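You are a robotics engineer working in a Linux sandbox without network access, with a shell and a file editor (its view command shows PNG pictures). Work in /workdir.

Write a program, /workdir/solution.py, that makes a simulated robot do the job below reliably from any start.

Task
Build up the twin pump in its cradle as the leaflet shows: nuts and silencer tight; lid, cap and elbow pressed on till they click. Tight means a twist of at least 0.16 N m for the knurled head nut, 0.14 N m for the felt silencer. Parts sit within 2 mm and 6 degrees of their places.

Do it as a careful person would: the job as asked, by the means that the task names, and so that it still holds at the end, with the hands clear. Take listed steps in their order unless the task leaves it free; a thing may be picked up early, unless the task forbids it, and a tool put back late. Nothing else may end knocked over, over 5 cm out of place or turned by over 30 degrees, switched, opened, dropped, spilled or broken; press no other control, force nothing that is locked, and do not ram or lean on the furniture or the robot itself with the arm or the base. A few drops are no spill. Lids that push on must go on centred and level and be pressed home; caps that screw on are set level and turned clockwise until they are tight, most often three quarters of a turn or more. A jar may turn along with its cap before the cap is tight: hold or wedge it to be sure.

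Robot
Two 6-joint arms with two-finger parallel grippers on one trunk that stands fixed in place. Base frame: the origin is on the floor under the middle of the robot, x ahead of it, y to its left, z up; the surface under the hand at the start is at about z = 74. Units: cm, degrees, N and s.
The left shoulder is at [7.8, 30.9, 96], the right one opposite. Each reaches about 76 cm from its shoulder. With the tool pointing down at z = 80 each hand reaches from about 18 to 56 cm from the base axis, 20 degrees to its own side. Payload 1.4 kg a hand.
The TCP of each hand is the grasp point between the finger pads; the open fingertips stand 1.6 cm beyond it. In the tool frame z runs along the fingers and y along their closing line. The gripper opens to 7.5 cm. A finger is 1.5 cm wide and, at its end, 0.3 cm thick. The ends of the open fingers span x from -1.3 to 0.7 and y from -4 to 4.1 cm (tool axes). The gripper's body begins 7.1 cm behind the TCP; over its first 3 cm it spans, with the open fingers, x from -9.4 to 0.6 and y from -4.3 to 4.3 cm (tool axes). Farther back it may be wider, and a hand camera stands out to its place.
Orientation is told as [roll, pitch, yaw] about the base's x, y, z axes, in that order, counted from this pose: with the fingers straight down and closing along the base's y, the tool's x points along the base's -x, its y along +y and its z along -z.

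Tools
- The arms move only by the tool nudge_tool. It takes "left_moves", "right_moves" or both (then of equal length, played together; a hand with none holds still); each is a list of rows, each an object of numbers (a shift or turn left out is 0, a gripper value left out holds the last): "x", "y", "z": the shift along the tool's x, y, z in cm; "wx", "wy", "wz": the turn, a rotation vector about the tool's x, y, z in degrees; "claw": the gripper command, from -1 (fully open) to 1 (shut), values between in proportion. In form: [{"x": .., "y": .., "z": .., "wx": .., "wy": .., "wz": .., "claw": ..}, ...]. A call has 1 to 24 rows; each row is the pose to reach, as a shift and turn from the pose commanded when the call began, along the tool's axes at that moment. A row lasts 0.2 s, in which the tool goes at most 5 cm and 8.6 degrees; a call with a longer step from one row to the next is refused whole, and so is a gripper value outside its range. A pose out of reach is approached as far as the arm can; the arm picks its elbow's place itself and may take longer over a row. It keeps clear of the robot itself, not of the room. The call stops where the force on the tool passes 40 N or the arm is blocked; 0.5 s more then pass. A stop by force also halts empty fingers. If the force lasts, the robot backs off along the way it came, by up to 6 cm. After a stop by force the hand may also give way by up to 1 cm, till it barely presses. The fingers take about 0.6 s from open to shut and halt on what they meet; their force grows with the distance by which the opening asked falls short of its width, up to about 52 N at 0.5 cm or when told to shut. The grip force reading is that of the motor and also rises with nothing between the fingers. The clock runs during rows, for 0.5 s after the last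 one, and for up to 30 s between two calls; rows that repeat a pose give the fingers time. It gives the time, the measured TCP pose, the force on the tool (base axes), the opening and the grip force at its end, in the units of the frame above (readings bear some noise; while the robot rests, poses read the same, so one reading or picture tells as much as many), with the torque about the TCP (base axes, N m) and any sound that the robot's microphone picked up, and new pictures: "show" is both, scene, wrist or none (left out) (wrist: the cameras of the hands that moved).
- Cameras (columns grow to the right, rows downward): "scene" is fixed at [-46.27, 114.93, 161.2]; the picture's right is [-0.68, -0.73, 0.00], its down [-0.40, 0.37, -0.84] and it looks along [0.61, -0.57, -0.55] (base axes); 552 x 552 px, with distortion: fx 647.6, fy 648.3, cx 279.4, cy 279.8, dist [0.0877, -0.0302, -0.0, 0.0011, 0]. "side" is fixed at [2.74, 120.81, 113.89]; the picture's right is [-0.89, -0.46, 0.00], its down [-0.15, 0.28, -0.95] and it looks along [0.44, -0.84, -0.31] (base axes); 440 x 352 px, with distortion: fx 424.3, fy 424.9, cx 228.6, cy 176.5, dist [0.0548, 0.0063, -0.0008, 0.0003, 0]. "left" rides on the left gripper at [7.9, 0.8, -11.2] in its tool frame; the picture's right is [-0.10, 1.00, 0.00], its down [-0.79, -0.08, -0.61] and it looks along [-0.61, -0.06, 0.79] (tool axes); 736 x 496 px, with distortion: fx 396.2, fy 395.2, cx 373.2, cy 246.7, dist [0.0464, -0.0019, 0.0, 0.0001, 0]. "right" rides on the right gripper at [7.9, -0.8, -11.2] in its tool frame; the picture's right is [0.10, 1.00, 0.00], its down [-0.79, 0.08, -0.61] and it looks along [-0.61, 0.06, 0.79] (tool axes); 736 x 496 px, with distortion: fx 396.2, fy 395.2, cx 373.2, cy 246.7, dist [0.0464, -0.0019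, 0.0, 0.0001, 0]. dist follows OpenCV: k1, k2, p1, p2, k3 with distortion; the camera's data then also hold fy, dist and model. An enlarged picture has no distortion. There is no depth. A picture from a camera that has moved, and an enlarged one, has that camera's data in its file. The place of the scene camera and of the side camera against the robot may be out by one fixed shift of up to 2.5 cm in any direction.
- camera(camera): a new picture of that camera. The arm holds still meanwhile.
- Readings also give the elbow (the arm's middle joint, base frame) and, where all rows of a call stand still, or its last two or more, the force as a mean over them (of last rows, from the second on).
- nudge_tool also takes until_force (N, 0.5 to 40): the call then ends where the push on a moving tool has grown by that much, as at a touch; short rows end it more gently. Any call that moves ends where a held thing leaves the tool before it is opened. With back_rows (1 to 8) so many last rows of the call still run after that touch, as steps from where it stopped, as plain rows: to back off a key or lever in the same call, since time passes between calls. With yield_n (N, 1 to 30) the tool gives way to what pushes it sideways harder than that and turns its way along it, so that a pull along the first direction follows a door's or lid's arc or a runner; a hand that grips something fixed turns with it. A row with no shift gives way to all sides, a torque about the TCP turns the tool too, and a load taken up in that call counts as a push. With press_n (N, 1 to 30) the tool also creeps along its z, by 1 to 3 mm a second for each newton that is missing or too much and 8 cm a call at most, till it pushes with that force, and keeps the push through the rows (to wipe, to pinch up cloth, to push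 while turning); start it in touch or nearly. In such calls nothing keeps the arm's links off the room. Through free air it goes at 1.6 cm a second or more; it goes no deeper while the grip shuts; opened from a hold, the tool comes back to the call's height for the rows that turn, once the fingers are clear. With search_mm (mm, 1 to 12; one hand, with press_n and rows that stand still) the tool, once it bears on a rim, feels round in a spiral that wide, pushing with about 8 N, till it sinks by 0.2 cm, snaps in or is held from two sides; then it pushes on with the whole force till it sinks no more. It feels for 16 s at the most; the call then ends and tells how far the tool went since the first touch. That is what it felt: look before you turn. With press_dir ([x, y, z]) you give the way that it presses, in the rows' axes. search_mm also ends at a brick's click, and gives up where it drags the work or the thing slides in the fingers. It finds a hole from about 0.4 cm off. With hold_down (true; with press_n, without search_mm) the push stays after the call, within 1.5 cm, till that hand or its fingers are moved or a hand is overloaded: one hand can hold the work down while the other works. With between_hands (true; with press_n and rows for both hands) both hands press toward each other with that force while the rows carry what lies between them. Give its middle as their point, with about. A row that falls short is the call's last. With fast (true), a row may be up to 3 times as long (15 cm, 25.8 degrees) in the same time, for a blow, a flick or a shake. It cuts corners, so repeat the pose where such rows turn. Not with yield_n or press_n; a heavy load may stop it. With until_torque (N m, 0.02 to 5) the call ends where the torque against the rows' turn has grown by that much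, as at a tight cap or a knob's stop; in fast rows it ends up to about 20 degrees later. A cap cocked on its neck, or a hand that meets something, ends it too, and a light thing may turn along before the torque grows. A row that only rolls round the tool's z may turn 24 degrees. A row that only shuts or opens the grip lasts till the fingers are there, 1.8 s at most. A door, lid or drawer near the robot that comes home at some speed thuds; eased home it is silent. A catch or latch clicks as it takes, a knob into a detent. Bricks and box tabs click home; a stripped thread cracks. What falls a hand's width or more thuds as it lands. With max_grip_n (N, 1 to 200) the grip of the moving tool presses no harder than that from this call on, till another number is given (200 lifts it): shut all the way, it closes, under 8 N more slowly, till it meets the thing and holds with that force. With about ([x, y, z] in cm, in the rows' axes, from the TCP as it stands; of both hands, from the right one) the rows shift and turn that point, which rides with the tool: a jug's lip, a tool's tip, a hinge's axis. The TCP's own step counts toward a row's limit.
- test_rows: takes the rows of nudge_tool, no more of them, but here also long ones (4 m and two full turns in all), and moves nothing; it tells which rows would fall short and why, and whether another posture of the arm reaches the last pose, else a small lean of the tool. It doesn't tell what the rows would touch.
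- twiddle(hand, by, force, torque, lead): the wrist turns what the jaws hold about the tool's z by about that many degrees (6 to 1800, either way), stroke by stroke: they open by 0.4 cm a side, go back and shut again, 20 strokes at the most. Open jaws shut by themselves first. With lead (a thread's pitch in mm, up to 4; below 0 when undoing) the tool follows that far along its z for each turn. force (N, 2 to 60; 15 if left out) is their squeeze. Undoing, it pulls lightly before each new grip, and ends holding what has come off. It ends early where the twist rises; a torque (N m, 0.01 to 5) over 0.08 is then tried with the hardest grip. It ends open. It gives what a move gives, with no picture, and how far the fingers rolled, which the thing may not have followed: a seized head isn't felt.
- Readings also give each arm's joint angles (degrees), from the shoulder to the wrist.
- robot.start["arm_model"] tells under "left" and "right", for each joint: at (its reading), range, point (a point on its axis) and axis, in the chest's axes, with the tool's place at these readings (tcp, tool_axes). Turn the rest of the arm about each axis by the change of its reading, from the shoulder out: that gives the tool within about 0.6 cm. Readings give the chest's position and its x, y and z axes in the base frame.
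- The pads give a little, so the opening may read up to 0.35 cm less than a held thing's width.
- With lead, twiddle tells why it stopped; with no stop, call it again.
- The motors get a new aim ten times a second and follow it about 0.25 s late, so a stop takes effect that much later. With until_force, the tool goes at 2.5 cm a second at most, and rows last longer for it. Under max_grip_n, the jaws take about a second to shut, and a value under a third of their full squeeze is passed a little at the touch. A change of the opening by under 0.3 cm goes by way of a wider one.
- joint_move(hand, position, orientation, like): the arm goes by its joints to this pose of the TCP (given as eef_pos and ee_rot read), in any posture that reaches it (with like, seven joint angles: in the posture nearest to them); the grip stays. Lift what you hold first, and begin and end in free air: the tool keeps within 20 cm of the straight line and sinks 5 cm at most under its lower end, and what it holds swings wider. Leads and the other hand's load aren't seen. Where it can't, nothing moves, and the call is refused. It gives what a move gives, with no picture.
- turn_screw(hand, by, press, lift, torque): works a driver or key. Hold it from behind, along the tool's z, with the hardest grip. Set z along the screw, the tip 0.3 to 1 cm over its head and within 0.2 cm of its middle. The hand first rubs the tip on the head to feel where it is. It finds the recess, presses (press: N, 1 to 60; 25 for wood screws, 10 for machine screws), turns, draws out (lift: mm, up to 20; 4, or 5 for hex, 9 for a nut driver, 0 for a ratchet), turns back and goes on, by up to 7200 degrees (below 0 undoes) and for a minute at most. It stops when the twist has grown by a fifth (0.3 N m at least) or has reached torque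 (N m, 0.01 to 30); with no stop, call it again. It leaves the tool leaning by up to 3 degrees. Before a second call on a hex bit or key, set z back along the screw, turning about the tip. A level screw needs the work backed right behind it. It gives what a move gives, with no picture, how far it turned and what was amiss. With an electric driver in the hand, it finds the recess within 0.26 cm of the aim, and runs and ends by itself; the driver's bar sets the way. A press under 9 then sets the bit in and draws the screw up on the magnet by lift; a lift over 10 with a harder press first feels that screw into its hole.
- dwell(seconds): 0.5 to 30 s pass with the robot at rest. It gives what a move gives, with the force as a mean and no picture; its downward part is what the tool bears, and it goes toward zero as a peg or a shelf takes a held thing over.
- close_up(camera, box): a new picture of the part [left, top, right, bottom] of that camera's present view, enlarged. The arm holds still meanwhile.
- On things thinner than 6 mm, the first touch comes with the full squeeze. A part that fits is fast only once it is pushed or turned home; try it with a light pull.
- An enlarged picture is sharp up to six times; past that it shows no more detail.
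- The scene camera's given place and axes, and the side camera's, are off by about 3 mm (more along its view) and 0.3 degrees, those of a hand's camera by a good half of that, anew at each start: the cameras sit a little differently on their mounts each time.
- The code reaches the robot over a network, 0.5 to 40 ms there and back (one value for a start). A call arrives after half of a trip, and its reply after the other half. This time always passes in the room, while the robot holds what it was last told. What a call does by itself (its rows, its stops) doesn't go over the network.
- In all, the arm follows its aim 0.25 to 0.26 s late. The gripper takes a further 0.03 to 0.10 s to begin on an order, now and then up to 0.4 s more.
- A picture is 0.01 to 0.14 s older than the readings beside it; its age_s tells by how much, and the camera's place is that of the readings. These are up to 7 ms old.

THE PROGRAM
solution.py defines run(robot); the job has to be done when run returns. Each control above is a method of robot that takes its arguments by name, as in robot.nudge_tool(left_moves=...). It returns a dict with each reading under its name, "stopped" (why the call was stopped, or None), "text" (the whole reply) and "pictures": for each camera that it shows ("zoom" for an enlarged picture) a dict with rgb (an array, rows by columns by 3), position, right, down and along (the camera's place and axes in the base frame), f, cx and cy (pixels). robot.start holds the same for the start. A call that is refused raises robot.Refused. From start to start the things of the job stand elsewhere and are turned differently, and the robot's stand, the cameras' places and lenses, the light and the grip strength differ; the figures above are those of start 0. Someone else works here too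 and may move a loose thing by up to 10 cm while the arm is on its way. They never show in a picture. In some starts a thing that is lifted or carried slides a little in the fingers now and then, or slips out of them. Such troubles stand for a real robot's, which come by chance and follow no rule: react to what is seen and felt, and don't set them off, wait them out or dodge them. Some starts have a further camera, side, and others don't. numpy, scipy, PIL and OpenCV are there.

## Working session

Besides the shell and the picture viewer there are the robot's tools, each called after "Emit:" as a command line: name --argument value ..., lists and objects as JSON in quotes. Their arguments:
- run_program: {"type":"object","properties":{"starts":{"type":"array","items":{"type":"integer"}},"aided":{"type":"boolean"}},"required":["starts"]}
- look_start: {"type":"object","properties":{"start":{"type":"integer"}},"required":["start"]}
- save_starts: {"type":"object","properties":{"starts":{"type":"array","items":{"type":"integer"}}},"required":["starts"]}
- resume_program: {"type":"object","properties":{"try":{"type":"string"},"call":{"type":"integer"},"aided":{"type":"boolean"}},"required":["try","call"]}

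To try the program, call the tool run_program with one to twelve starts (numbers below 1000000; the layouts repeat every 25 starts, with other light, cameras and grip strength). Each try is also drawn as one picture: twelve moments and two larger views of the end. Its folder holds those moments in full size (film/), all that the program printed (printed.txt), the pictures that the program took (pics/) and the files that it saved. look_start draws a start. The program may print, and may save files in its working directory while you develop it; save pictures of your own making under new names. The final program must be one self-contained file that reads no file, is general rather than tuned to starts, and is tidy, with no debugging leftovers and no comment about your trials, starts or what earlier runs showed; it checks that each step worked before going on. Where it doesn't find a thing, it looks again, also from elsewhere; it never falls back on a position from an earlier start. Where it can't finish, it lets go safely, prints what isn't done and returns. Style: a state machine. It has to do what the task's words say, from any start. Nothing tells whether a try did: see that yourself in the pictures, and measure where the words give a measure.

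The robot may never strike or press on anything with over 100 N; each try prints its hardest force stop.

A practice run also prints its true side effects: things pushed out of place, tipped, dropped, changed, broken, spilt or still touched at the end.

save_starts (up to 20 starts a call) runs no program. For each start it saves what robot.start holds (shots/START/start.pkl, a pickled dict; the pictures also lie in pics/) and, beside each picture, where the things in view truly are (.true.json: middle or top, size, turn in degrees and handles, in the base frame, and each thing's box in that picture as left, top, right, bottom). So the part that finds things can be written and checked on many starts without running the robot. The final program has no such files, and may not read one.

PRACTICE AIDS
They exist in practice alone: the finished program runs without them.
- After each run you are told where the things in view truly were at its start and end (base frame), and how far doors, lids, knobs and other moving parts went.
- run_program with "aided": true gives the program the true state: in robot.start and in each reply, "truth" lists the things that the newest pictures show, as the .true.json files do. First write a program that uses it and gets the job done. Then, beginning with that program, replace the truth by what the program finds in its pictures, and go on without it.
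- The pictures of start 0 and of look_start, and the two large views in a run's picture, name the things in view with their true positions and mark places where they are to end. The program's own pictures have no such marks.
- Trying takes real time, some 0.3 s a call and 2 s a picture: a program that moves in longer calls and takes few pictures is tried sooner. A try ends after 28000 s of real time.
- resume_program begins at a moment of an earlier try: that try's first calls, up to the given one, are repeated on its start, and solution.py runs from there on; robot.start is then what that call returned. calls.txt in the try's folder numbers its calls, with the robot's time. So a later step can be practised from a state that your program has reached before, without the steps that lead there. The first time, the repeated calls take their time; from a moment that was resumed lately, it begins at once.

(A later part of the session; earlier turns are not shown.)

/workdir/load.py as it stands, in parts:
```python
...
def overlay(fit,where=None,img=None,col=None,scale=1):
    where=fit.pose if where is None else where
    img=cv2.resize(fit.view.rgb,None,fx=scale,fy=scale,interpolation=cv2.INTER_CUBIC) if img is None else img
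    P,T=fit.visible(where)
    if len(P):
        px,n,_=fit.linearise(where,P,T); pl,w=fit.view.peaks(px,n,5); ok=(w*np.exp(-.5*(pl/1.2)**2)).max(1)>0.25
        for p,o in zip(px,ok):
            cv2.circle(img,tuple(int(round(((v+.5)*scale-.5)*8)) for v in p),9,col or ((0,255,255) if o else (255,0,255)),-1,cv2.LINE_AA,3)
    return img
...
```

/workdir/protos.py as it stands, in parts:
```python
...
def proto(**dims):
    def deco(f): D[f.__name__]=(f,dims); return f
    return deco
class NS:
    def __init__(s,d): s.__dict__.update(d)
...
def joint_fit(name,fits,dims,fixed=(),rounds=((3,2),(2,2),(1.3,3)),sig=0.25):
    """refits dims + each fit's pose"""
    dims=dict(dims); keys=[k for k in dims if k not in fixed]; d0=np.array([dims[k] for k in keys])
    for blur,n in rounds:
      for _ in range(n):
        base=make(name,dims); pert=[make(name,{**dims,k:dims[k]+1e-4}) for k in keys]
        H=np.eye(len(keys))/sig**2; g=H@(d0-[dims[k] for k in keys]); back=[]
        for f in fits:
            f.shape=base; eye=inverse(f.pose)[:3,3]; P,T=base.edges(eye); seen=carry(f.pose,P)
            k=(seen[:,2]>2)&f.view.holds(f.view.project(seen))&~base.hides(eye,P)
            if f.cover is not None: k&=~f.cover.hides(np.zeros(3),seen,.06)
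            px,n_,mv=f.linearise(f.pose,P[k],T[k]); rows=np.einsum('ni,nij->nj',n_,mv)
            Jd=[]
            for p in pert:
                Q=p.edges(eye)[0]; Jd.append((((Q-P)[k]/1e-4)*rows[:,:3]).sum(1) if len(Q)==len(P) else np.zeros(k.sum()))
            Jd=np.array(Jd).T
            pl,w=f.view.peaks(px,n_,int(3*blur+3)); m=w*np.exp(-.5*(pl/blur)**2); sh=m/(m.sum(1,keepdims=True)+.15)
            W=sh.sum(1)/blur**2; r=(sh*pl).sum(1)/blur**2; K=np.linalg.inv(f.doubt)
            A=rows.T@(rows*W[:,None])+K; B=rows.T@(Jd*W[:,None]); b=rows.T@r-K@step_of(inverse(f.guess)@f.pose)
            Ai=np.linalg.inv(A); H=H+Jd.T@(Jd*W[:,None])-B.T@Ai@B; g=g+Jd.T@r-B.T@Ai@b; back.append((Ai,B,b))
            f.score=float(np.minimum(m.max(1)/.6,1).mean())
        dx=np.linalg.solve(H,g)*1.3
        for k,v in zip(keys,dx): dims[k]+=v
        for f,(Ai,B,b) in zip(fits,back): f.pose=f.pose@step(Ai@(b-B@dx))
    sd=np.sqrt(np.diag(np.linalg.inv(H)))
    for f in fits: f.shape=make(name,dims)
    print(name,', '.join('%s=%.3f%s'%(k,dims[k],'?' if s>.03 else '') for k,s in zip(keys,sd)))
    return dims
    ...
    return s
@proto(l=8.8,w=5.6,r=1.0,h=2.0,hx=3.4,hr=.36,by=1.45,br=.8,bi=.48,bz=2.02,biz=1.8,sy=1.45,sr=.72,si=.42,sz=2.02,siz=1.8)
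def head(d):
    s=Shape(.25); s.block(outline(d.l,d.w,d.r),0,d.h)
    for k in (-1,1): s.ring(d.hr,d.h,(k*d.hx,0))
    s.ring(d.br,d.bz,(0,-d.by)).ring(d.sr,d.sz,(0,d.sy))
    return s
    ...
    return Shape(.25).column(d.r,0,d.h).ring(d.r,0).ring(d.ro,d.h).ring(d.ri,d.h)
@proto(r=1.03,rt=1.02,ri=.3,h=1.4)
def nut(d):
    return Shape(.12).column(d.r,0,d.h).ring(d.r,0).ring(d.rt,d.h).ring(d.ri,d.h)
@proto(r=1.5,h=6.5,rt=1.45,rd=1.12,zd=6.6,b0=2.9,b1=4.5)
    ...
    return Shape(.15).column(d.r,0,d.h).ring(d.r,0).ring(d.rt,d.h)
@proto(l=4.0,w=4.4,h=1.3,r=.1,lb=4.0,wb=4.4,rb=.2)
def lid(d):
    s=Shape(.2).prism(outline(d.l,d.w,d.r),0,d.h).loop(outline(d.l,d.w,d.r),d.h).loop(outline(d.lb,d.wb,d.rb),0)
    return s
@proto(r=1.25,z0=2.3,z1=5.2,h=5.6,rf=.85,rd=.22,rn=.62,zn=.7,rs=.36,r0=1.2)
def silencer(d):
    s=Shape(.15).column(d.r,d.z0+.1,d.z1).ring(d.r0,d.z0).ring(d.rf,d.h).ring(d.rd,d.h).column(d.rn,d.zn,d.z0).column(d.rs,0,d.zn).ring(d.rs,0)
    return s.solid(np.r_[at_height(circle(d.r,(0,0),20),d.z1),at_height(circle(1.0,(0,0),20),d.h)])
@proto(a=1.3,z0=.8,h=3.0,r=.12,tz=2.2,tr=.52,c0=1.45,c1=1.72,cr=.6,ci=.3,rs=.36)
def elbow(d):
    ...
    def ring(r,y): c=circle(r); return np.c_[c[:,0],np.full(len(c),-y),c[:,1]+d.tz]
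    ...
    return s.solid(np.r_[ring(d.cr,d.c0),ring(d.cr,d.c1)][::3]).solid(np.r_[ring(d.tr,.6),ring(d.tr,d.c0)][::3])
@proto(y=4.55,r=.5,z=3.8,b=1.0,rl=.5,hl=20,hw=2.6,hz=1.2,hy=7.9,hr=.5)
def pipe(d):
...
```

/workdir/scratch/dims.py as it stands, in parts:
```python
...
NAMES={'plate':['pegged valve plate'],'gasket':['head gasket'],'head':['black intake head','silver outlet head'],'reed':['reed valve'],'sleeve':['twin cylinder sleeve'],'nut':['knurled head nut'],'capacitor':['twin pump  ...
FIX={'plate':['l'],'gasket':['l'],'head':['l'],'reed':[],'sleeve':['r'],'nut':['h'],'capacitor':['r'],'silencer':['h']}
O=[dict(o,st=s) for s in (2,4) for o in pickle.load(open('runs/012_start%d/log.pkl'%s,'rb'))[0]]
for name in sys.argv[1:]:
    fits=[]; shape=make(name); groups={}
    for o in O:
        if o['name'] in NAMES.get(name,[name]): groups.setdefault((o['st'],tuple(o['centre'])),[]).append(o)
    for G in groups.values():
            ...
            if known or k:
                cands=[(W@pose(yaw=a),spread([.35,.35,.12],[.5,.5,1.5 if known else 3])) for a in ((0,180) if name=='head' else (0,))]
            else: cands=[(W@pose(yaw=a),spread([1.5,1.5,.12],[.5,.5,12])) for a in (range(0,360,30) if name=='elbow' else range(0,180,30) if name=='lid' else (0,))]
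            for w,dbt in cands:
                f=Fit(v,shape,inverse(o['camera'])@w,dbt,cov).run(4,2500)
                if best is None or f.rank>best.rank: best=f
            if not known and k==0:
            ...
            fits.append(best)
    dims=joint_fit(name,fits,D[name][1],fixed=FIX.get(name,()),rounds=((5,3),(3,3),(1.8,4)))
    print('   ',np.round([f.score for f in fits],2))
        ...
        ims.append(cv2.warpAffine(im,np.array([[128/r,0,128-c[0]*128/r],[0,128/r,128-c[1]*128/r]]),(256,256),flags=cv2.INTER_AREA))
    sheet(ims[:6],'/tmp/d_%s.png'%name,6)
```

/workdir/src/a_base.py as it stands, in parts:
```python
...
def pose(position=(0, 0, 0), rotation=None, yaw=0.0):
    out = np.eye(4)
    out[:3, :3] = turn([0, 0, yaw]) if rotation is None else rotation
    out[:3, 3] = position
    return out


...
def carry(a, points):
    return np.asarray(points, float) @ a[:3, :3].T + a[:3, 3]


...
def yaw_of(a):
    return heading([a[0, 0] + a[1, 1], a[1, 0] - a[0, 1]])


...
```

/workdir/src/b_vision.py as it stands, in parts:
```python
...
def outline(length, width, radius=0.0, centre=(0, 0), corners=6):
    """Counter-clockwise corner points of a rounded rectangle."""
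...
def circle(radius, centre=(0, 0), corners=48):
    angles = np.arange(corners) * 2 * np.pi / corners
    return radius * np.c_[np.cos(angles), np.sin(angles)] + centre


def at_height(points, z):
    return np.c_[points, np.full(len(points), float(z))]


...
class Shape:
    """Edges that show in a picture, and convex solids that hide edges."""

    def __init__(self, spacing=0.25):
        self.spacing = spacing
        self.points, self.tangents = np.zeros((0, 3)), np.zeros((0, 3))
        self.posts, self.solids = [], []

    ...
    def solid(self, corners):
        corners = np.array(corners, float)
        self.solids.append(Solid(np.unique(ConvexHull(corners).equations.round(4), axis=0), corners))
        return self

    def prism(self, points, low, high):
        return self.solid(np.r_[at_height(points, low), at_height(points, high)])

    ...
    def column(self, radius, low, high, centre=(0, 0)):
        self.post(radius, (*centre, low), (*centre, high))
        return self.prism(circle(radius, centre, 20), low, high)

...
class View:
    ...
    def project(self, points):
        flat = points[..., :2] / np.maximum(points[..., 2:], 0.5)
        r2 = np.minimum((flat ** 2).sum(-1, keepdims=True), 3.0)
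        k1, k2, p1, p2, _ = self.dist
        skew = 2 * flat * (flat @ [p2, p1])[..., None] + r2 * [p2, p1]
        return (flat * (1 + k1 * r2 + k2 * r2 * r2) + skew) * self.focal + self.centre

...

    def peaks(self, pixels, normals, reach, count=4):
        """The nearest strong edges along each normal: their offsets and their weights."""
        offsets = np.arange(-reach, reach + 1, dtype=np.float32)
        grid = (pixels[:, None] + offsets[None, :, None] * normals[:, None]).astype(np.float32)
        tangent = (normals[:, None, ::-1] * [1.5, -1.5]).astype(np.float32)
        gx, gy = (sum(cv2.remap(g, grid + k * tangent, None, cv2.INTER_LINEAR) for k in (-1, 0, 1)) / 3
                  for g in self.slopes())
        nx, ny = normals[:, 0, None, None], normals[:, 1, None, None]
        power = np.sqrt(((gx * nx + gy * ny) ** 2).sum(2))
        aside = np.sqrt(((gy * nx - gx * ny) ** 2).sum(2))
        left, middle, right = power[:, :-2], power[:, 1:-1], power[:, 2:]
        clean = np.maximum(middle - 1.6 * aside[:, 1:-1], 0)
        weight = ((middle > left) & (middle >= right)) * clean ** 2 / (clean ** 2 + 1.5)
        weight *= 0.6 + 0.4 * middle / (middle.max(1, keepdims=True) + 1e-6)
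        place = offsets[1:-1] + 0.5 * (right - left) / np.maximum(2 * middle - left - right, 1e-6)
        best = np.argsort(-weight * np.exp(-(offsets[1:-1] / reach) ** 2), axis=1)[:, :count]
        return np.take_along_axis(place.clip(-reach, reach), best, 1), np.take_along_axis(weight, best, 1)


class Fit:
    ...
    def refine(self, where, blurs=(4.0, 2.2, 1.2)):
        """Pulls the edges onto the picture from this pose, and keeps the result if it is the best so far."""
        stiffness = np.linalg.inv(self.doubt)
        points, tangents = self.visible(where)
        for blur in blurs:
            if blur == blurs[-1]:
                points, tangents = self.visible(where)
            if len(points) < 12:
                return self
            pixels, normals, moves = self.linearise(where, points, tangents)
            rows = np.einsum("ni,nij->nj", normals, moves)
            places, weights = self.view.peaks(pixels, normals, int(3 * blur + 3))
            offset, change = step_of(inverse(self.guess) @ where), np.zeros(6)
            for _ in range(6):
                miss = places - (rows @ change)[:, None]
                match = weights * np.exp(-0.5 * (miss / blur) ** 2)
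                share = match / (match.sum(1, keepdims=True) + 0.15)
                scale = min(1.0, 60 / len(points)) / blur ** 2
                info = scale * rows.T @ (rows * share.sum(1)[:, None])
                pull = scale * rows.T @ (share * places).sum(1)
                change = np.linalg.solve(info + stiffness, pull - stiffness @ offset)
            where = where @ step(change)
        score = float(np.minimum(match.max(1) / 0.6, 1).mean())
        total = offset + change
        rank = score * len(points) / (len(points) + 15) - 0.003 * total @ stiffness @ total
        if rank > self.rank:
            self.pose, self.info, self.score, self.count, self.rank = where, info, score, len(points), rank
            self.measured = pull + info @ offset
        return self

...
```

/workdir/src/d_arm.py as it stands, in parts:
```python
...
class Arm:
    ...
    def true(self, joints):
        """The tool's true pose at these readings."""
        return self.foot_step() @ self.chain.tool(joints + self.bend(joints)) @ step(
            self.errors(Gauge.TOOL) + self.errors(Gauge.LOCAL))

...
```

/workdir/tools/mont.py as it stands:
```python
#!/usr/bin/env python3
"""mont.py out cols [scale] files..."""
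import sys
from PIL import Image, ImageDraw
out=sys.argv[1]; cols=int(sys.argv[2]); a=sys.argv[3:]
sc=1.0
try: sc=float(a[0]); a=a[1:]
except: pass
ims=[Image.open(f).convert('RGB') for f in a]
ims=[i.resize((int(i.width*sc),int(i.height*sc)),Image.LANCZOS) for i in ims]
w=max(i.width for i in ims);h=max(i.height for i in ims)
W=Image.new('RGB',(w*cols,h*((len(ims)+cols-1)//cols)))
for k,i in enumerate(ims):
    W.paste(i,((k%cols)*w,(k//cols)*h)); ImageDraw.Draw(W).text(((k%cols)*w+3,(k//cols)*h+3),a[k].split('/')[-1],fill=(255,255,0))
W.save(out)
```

View /tmp/h.png

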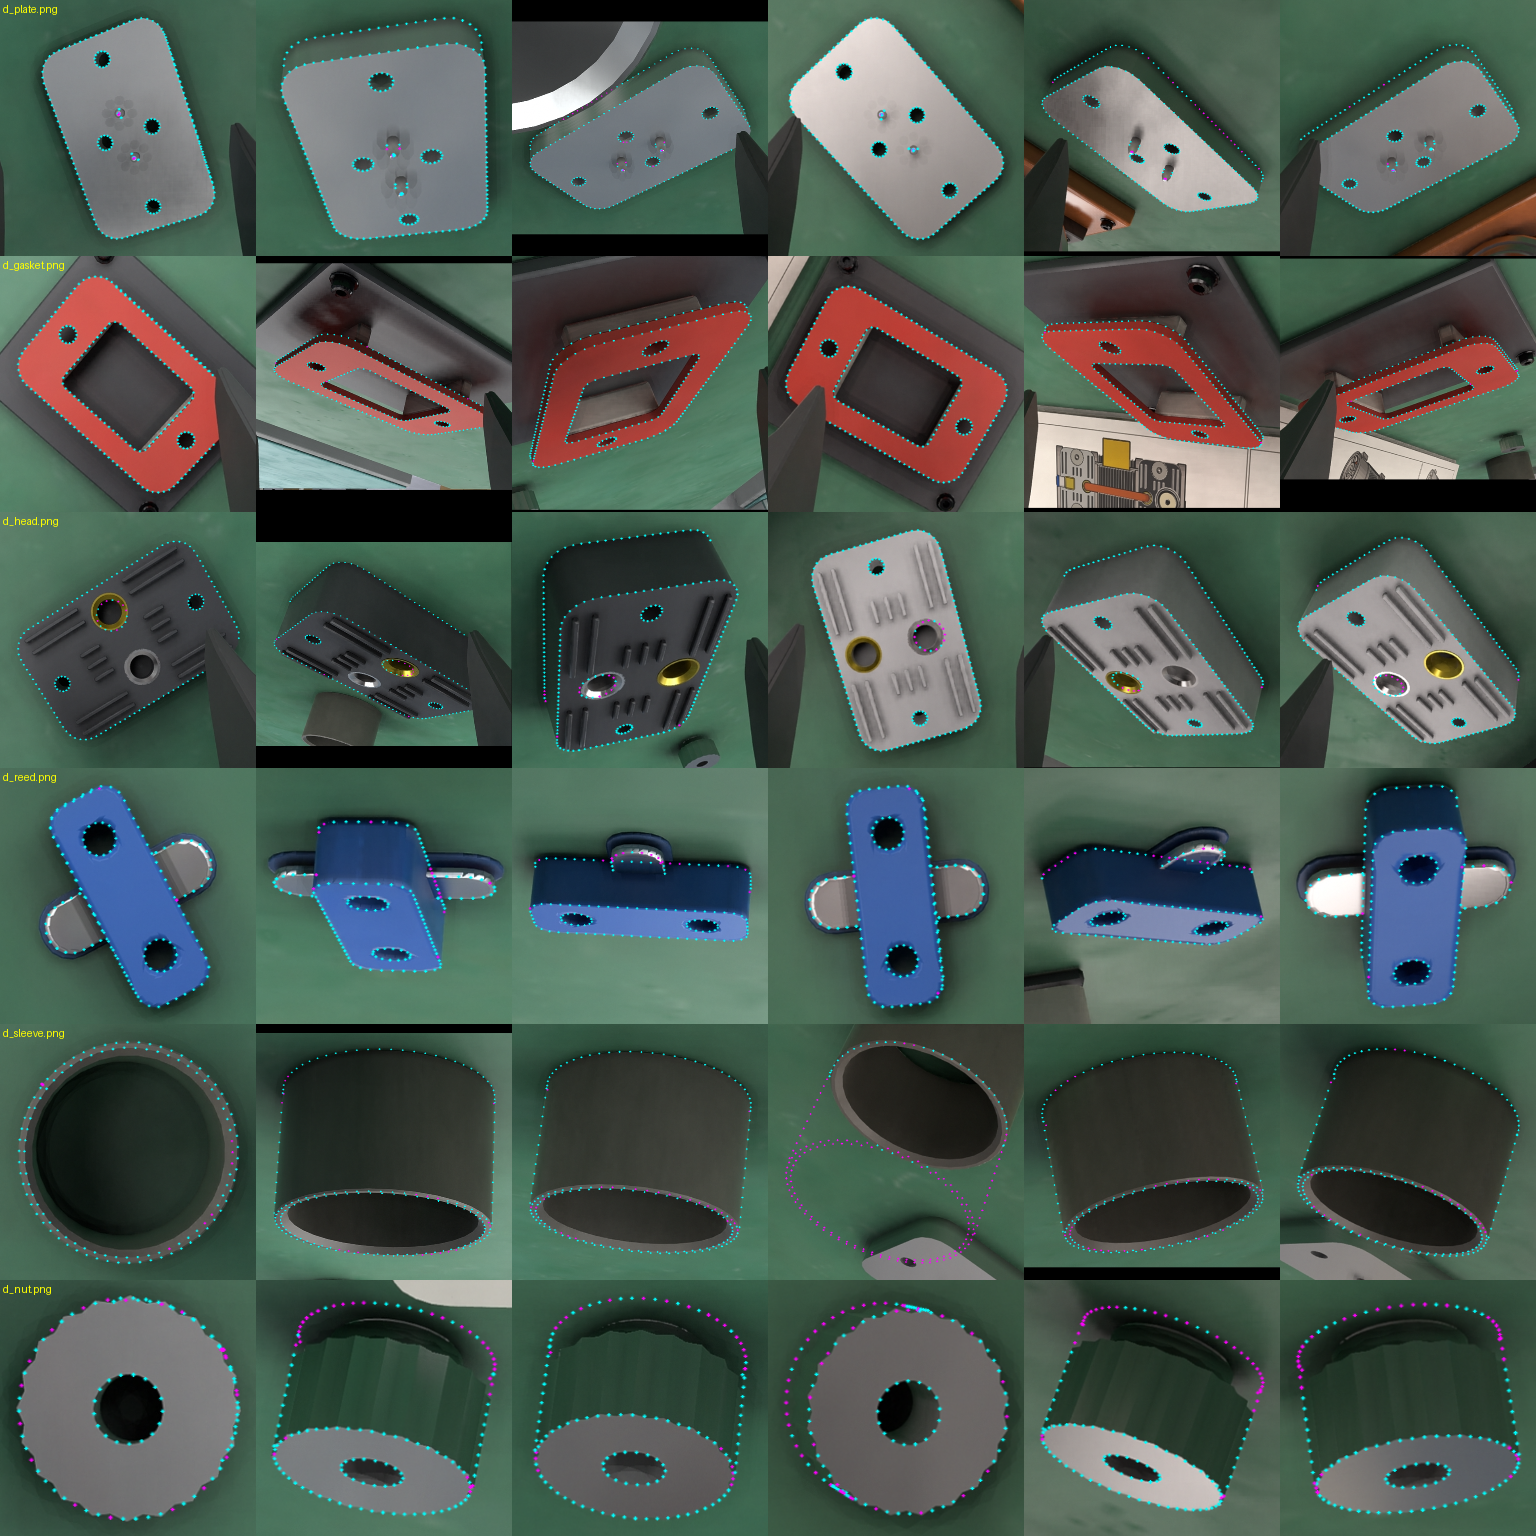

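View /tmp/h2.png

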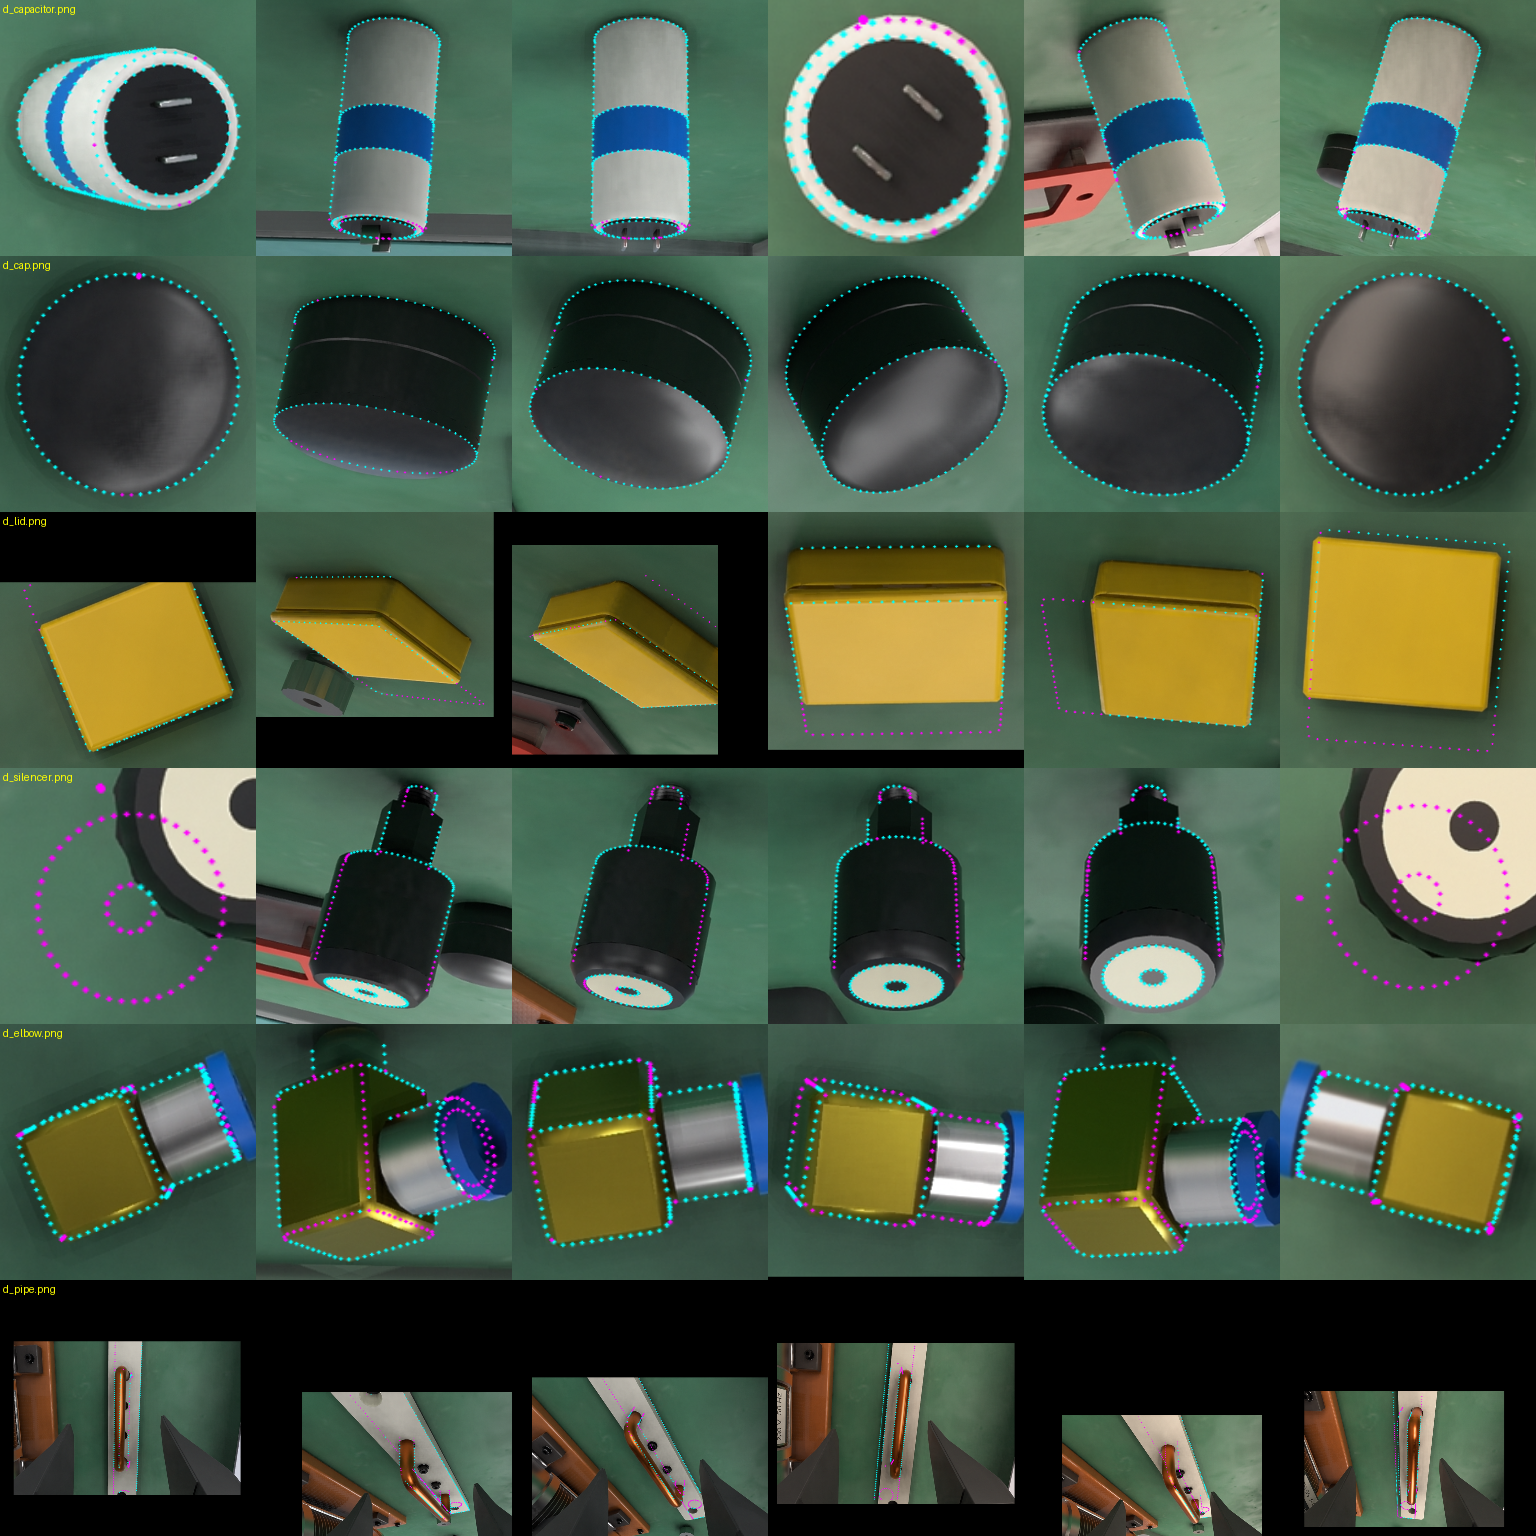

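```bash
cd /workdir && python3 - <<'EOF'
s=open('protos.py').read()
s=s.replace("@proto(l=4.0,w=4.4,h=1.3,r=.1,lb=4.0,wb=4.4,rb=.2)","@proto(l=3.45,w=3.85,h=1.15,r=.1,lb=3.5,wb=3.9,rb=.2)")
s=s.replace("@proto(r=1.25,z0=2.3,z1=5.2,h=5.6,rf=.85,rd=.22,rn=.62,zn=.7,rs=.36,r0=1.2)","@proto(r=1.6,z0=2.3,z1=5.2,h=5.6,rf=1.12,rd=.29,rn=.78,zn=.7,rs=.42,r0=1.5,rt=1.62,zt=5.0)")
s=s.replace(".ring(d.rs,0)\n    return s.solid(np.r_[at_height(circle(d.r,(0,0),20),d.z1),at_height(circle(1.0,(0,0),20),d.h)])",".ring(d.rs,0).ring(d.rt,d.zt)\n    return s.solid(np.r_[at_height(circle(d.r,(0,0),20),d.z1),at_height(circle(1.3,(0,0),20),d.h)])")
s=s.replace("@proto(a=1.3,z0=.8,h=3.0,r=.12,tz=2.2,tr=.52,c0=1.45,c1=1.72,cr=.6,ci=.3,rs=.36)","@proto(a=1.55,z0=.75,h=2.8,r=.2,tz=2.05,tr=.66,c0=1.8,c1=2.1,cr=.76,ci=.4,rs=.46)")
s=s.replace("@proto(y=4.55,r=.5,z=3.8,b=1.0,rl=.5,hl=20,hw=2.6,hz=1.2,hy=7.9,hr=.5)","@proto(y=4.6,r=.45,z=4.1,b=1.0,rl=.45,hl=21,hw=3.0,hz=1.1,hy=8.7,hr=.55)")
s=s.replace("@proto(r=1.03,rt=1.02,ri=.3,h=1.4)","@proto(r=1.04,rt=1.03,ri=.325,h=1.4,z0=.3)")
s=s.replace("Shape(.12).column(d.r,0,d.h).ring(d.r,0).ring(d.rt,d.h)","Shape(.12).column(d.r,d.z0,d.h).ring(d.r,d.z0).ring(d.rt,d.h)")
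s=s.replace("@proto(l=8.8,w=5.6,r=1.0,h=2.0,hx=3.4,hr=.36,by=1.45,br=.8,bi=.48,bz=2.02,biz=1.8,sy=1.45,sr=.72,si=.42,sz=2.02,siz=1.8)","@proto(l=8.8,w=5.6,r=1.02,h=2.19,hx=3.4,hr=.33,by=1.4,br=.8,bi=.5,bz=2.2,biz=1.9,sy=1.4,sr=.68,si=.44,sz=2.2,siz=1.95)")
s=s.replace("    s.ring(d.br,d.bz,(0,-d.by)).ring(d.sr,d.sz,(0,d.sy))","    s.ring(d.br,d.bz,(0,-d.by)).ring(d.sr,d.sz,(0,d.sy))")
open('protos.py','w').write(s)
s=open('scratch/dims.py').read()
s=s.replace("for a in ((0,180) if name=='head' else (0,))]","for a in ((0,180) if name=='head' else (0,))]\n            if known and name=='pipe': cands=[(W@pose(yaw=90),cands[0][1])] if abs(yaw_of(W))>45 else cands\n            if known or k: pass")
open('scratch/dims.py','w').write(s)
EOF
(./py scratch/dims.py head nut lid & ./py scratch/dims.py silencer elbow pipe; wait); python3 tools/mont.py /tmp/h2.png 1 /tmp/d_{head,nut,lid,silencer,elbow,pipe}.png
```

```text
head w=5.598, r=1.022, h=2.185, hx=3.399, hr=0.331, by=1.250, br=0.739, bi=0.500?, bz=2.185, biz=1.900?, sy=1.426, sr=0.657, si=0.440?, sz=2.185, siz=1.950?
    [0.97 0.9  0.96 0.91 0.96 0.96 0.96 0.96 0.33 0.97 0.95 0.96]
nut r=1.038, rt=1.021, ri=0.322, z0=0.418
    [0.78 0.93 0.92 0.79 0.93 0.92 0.84 0.95 0.92 0.84 0.89 0.91]
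lid l=3.480, w=3.891, h=1.086, r=0.119, lb=3.541, wb=3.978, rb=0.411
    [0.93 0.94 0.94 0.98 0.9  0.81 0.96 0.86 0.9  0.92]
silencer r=1.600, z0=2.378, z1=5.200?, rf=1.104, rd=0.285, rn=0.808, zn=0.700?, rs=0.491, r0=1.589, rt=1.625, zt=4.992
    [1.   0.87 0.93 0.93 0.9  0.77 0.91 0.91 0.95 0.94]
elbow a=1.556, z0=0.732?, h=2.731?, r=0.211, tz=2.016?, tr=0.672, c0=1.862, c1=2.120, cr=0.738, ci=0.387, rs=0.486
    [0.88 0.74 0.88 0.76 0.79 0.73 0.73 0.82 0.71 0.8 ]
pipe y=4.457?, r=0.479, z=3.697?, b=1.015?, rl=0.467, hl=20.299?, hw=3.257, hz=0.991?, hy=8.510?, hr=0.563
    [0.99 0.95 0.99 0.99 0.96 0.99]
```

View /tmp/h2.png

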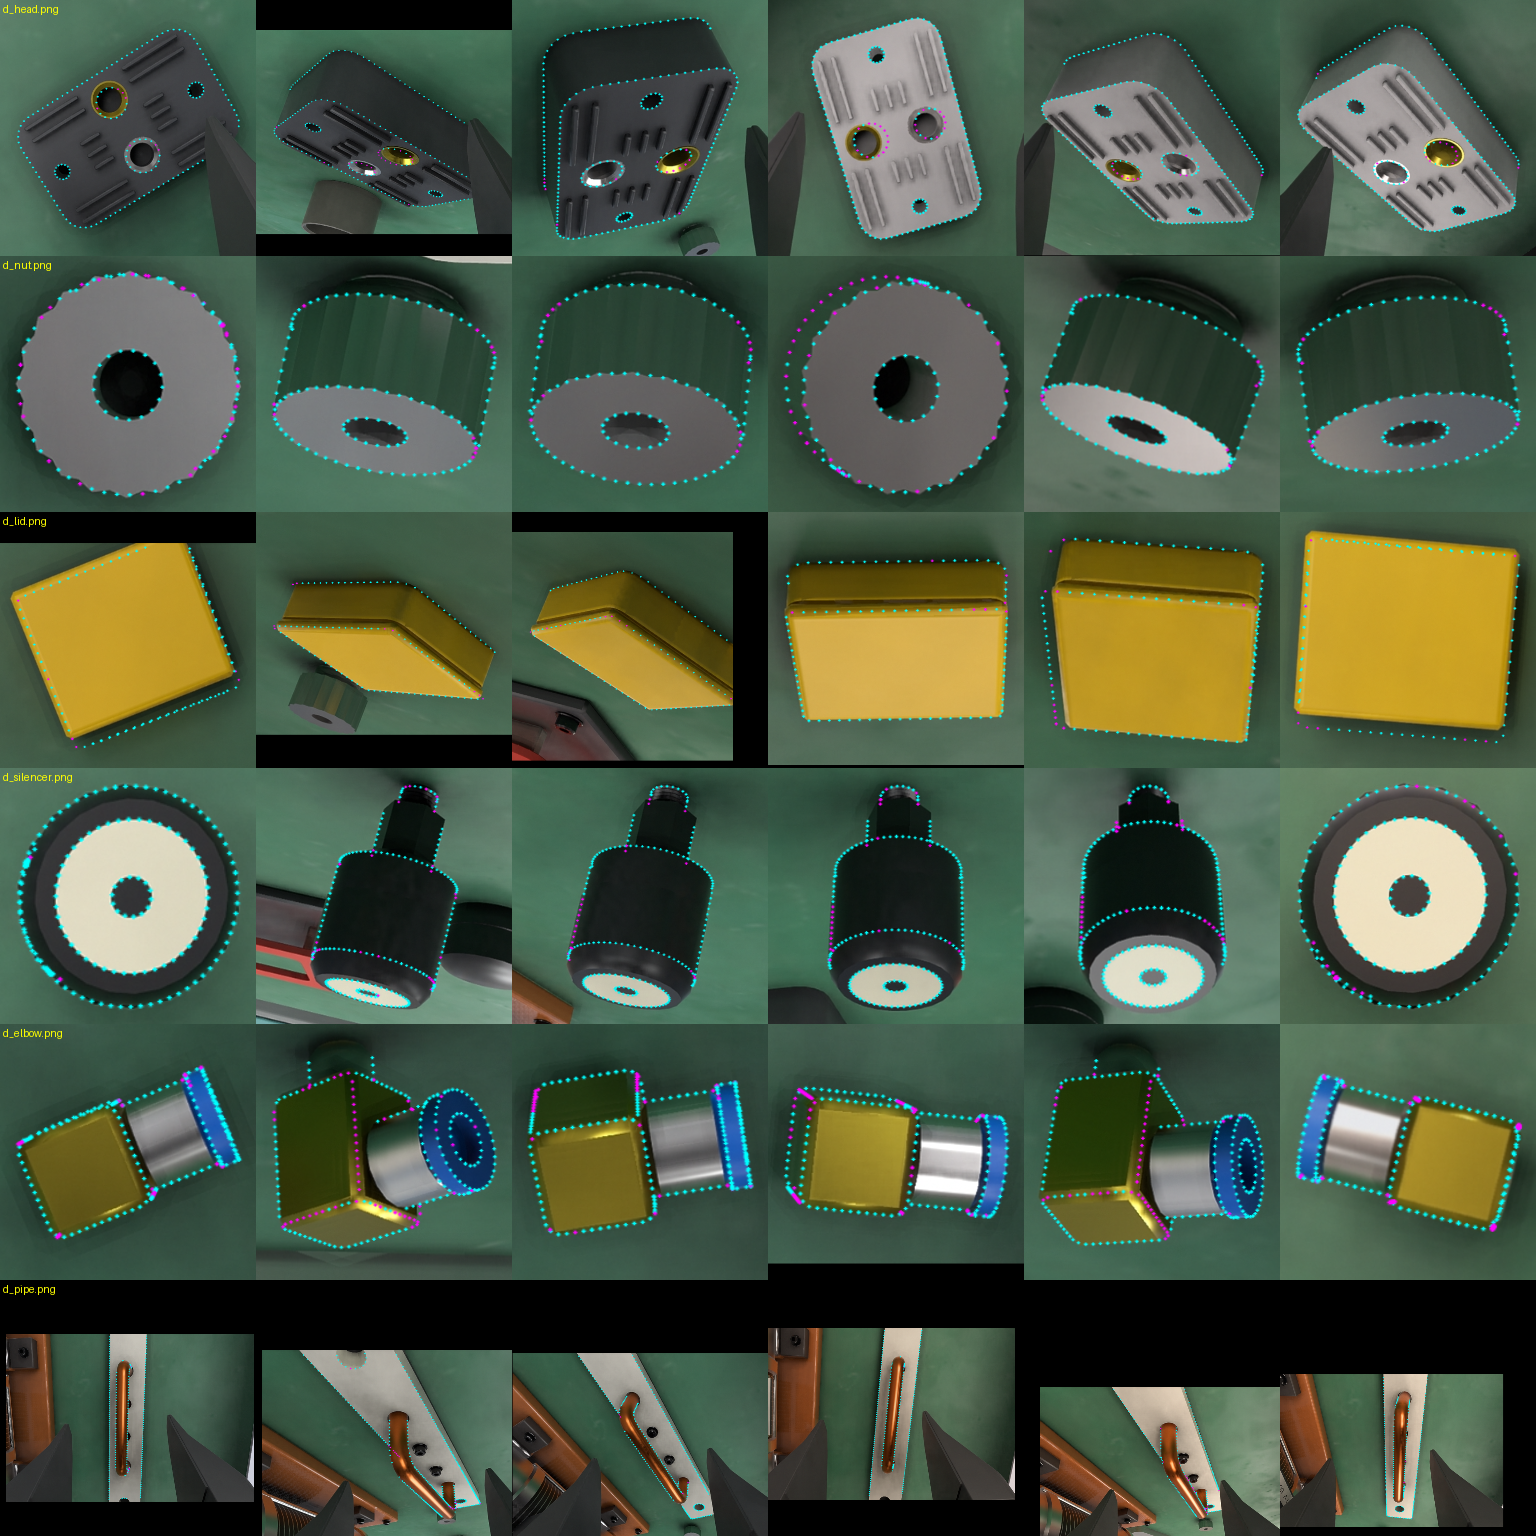

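```bash
cd /workdir && python3 - <<'EOF'
s=open('scratch/dims.py').read()
s=s.replace("                if best is None or f.rank>best.rank: best=f","""                if name=='head':
                    def yel(y):
                        px=v.project(carry(f.pose,at_height(circle(.62,(0,y),16),2.1))).astype(int).clip(0,v.size-1); c=v.rgb[px[:,1],px[:,0]].astype(float); return np.mean((c[:,0]+c[:,1]-2*c[:,2])/(c.sum(1)+20))
                    f.rank=f.rank+(yel(-1.4)>yel(1.4))
                if best is None or f.rank>best.rank: best=f""")
s=s.replace("            if known or k: pass\n","            if name=='lid' and k: cands=[(W@pose(yaw=a),cands[0][1]) for a in (0,90)]\n            if known or k: pass\n")
s=s.replace("'silencer':['h']}","'silencer':['r'],'pipe':['y']}")
s=s.replace("    dims=joint_fit(","    fits=[f for f in fits if f.score>.45]\n    dims=joint_fit(")
s=s.replace("NAMES={","NAMES={'black':['black intake head'],'silver':['silver outlet head'],")
s=s.replace("for name in sys.argv[1:]:\n","for arg in sys.argv[1:]:\n    name='head' if arg in('black','silver') else arg\n").replace("NAMES.get(name,[name])","NAMES.get(arg,[name])").replace("d_%s.png'%name","d_%s.png'%arg")
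open('scratch/dims.py','w').write(s)
s=open('protos.py').read()
s=s.replace("by=1.4,br=.8,bi=.5,bz=2.2,biz=1.9,sy=1.4,sr=.68,si=.44,sz=2.2,siz=1.95","by=1.4,br=.8,bi=.53,bz=2.2,biz=1.95,sy=1.4,sr=.7,si=.48,sz=2.2,siz=2.0")
s=s.replace("    s.ring(d.br,d.bz,(0,-d.by)).ring(d.sr,d.sz,(0,d.sy))","    s.ring(d.br,d.bz,(0,-d.by)).ring(d.sr,d.sz,(0,d.sy))\n    s.solids=[]; s.prism(outline(d.l,d.w,d.r),0,1.9); s.ring(d.bi,d.biz,(0,-d.by)).ring(d.si,d.siz,(0,d.sy))")
s=s.replace("@proto(l=3.45,w=3.85,h=1.15,r=.1,lb=3.5,wb=3.9,rb=.2)","@proto(l=3.55,w=3.95,h=1.1,r=.1,lb=3.6,wb=4.0,rb=.4)")
s=s.replace("@proto(y=4.6,r=.45,z=4.1,b=1.0,rl=.45,hl=21,hw=3.0,hz=1.1,hy=8.7,hr=.55)","@proto(y=4.6,r=.49,z=3.95,b=1.05,rl=.48,hl=21,hw=3.36,hz=1.15,hy=8.78,hr=.58)")
open('protos.py','w').write(s)
EOF
(./py scratch/dims.py black silver & ./py scratch/dims.py lid pipe; wait); python3 tools/mont.py /tmp/h2.png 1 /tmp/d_{black,silver,lid}.png
```

```text
head w=5.601, r=1.014, h=2.192, hx=3.402, hr=0.336, by=1.595, br=0.784, bi=0.537, bz=2.226, biz=2.059, sy=1.201, sr=0.785, si=0.524, sz=2.188, siz=2.053
    [1.   0.99 0.98 1.   0.97]
head w=5.603, r=1.028, h=2.171, hx=3.395, hr=0.327, by=1.597, br=0.763, bi=0.546, bz=2.202, biz=2.011, sy=1.207, sr=0.723, si=0.714, sz=2.188, siz=2.184
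    [0.97 0.98 0.98 0.96 0.97 0.98]
lid l=3.503, w=3.915, h=1.110, r=0.167, lb=3.530, wb=3.911, rb=0.395
    [0.89 0.94 0.97 0.94 0.91 0.97 0.9  0.92 0.94 0.9 ]
pipe r=0.488, z=3.496?, b=1.121?, rl=0.487, hl=20.988?, hw=3.387, hz=0.618?, hy=8.796?, hr=0.582
    [0.99 0.94 0.89 0.99 0.97 1.  ]
```

View /tmp/h2.png

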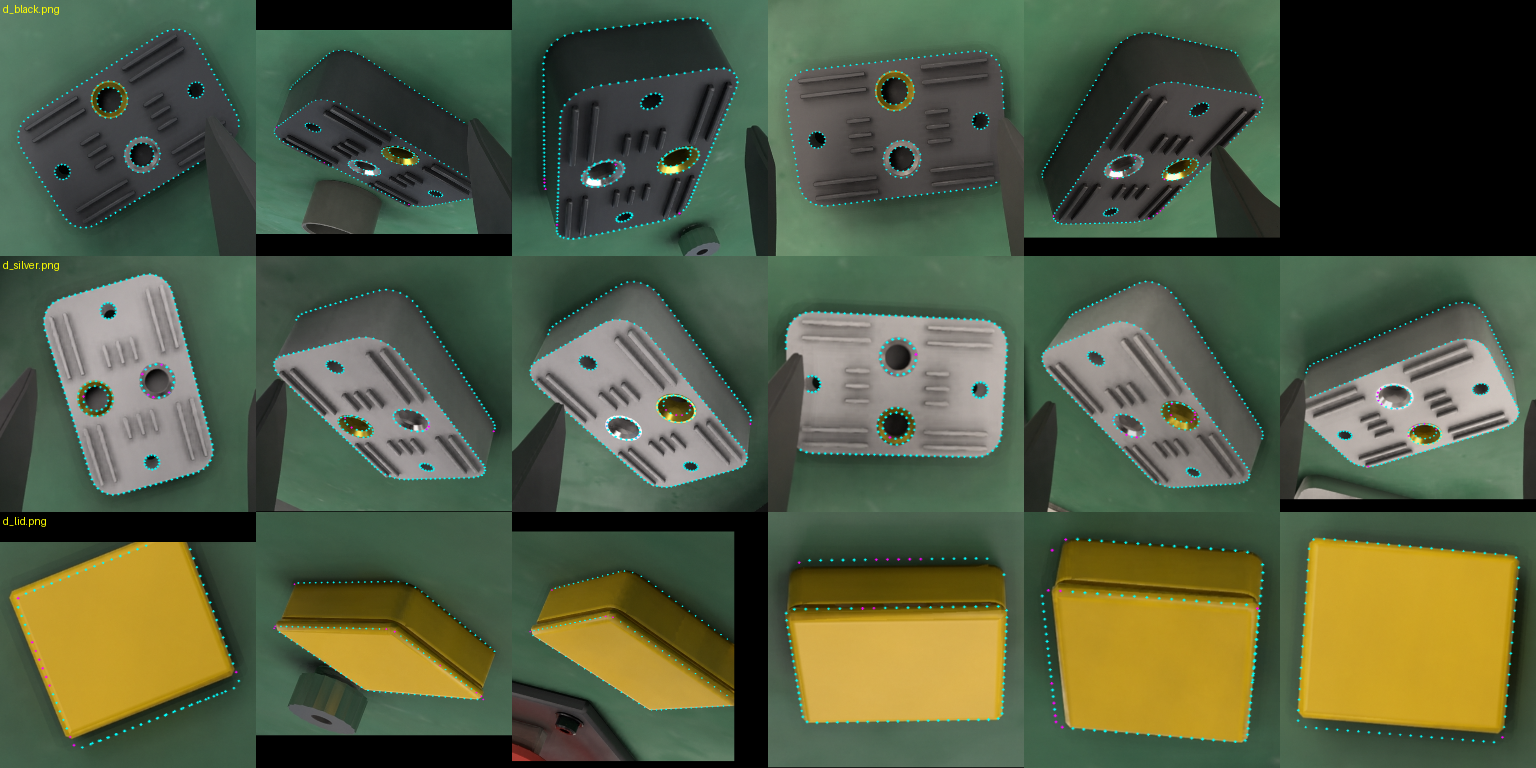

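```bash
cd /workdir && python3 - <<'EOF'
s=open('src/b_vision.py').read()
s=s.replace('''    def __init__(self, spacing=0.25):
        self.spacing = spacing
''','''    def __init__(self, spacing=0.25, contrast=1.0):
        self.spacing, self.contrast = spacing, contrast
''')
s=s.replace("def peaks(self, pixels, normals, reach, count=4):","def peaks(self, pixels, normals, reach, contrast=1.0, count=4):")
s=s.replace("clean ** 2 / (clean ** 2 + 1.5)","clean ** 2 / (clean ** 2 + 1.5 * contrast ** 2)")
s=s.replace("self.view.peaks(pixels, normals, int(3 * blur + 3))","self.view.peaks(pixels, normals, int(3 * blur + 3), self.shape.contrast)")
open('src/b_vision.py','w').write(s)
s=open('protos.py').read()
s=s.replace("f.view.peaks(px,n_,int(3*blur+3))","f.view.peaks(px,n_,int(3*blur+3),base.contrast)")
s=s.replace("s=Shape(.2).prism(outline(d.l,d.w,d.r),0,d.h)","s=Shape(.2,7).prism(outline(d.l,d.w,d.r),0,d.h)")
s=s.replace("@proto(l=3.55,w=3.95,h=1.1,r=.1,lb=3.6,wb=4.0,rb=.4)","@proto(l=3.4,w=3.9,h=1.1,r=.1,lb=3.4,wb=3.9,rb=.4)")
s=s.replace("@proto(y=4.6,r=.49,z=3.95,b=1.05,rl=.48,hl=21,hw=3.36,hz=1.15,hy=8.78,hr=.58)","@proto(y=4.4,r=.467,z=3.9,b=1.07,rl=.467,hl=20.07,hw=3.24,hz=1.15,hy=8.41,hr=.556)")
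s=s.replace("            f.score=float(","            f.power=np.median(w.max(1)); f.score=float(")
open('protos.py','w').write(s)
s=open('load.py').read(); s=s.replace("fit.view.peaks(px,n,5)","fit.view.peaks(px,n,5,fit.shape.contrast)"); open('load.py','w').write(s)
EOF
(./py scratch/dims.py lid &./py scratch/dims.py pipe; wait); python3 tools/mont.py /tmp/h2.png 1 /tmp/d_lid.png; python3 - <<'EOF'
import json
for t in json.load(open('/workdir/shots/0/pics/000_scene.true.json'))['things']:
    if 'pipe' in t['name'] or 'capac' in t['name']: print(t)
EOF
```

```text
pipe r=0.473, z=3.827?, b=1.006?, rl=0.461, hl=19.959?, hw=3.216, hz=1.155?, hy=8.384?, hr=0.555
    [0.99 0.94 0.99 0.99 0.96 1.  ]
lid l=3.375, w=3.962, h=1.062, r=0.175, lb=3.600?, wb=4.199?, rb=0.494?
    [1.   0.92 0.73 0.88 0.92 1.   0.88 0.82 0.87 0.97]
{'name': 'copper link pipe', 'centre': [24.0, 26.0, 76.4], 'size': [10.1, 1.0, 4.3], 'yaw': -90.0, 'tilt': 0, 'foot_top_z': [74.3, 78.6], 'box': [333, 305, 366, 327]}
{'name': 'twin pump capacitor', 'centre': [61.6, 28.7, 77.6], 'size': [3.0, 3.0, 7.1], 'yaw': -36.0, 'tilt': 0, 'foot_top_z': [74.0, 81.1], 'box': [222, 240, 235, 268]}
```

View /tmp/h2.png

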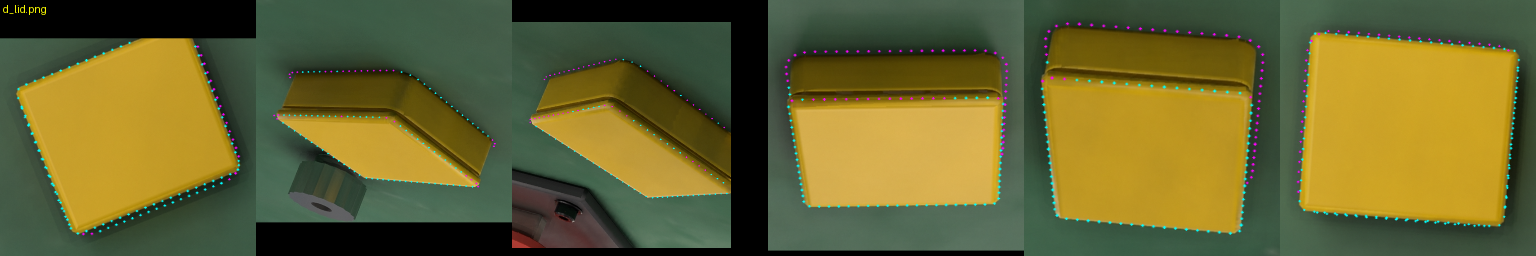

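```bash
cd /workdir && python3 tools/mont.py /tmp/h2.png 2 1.0 runs/007_start1/pics/{008,010,013,015,017,021}_zoom.png
```

```text
(no output)
```

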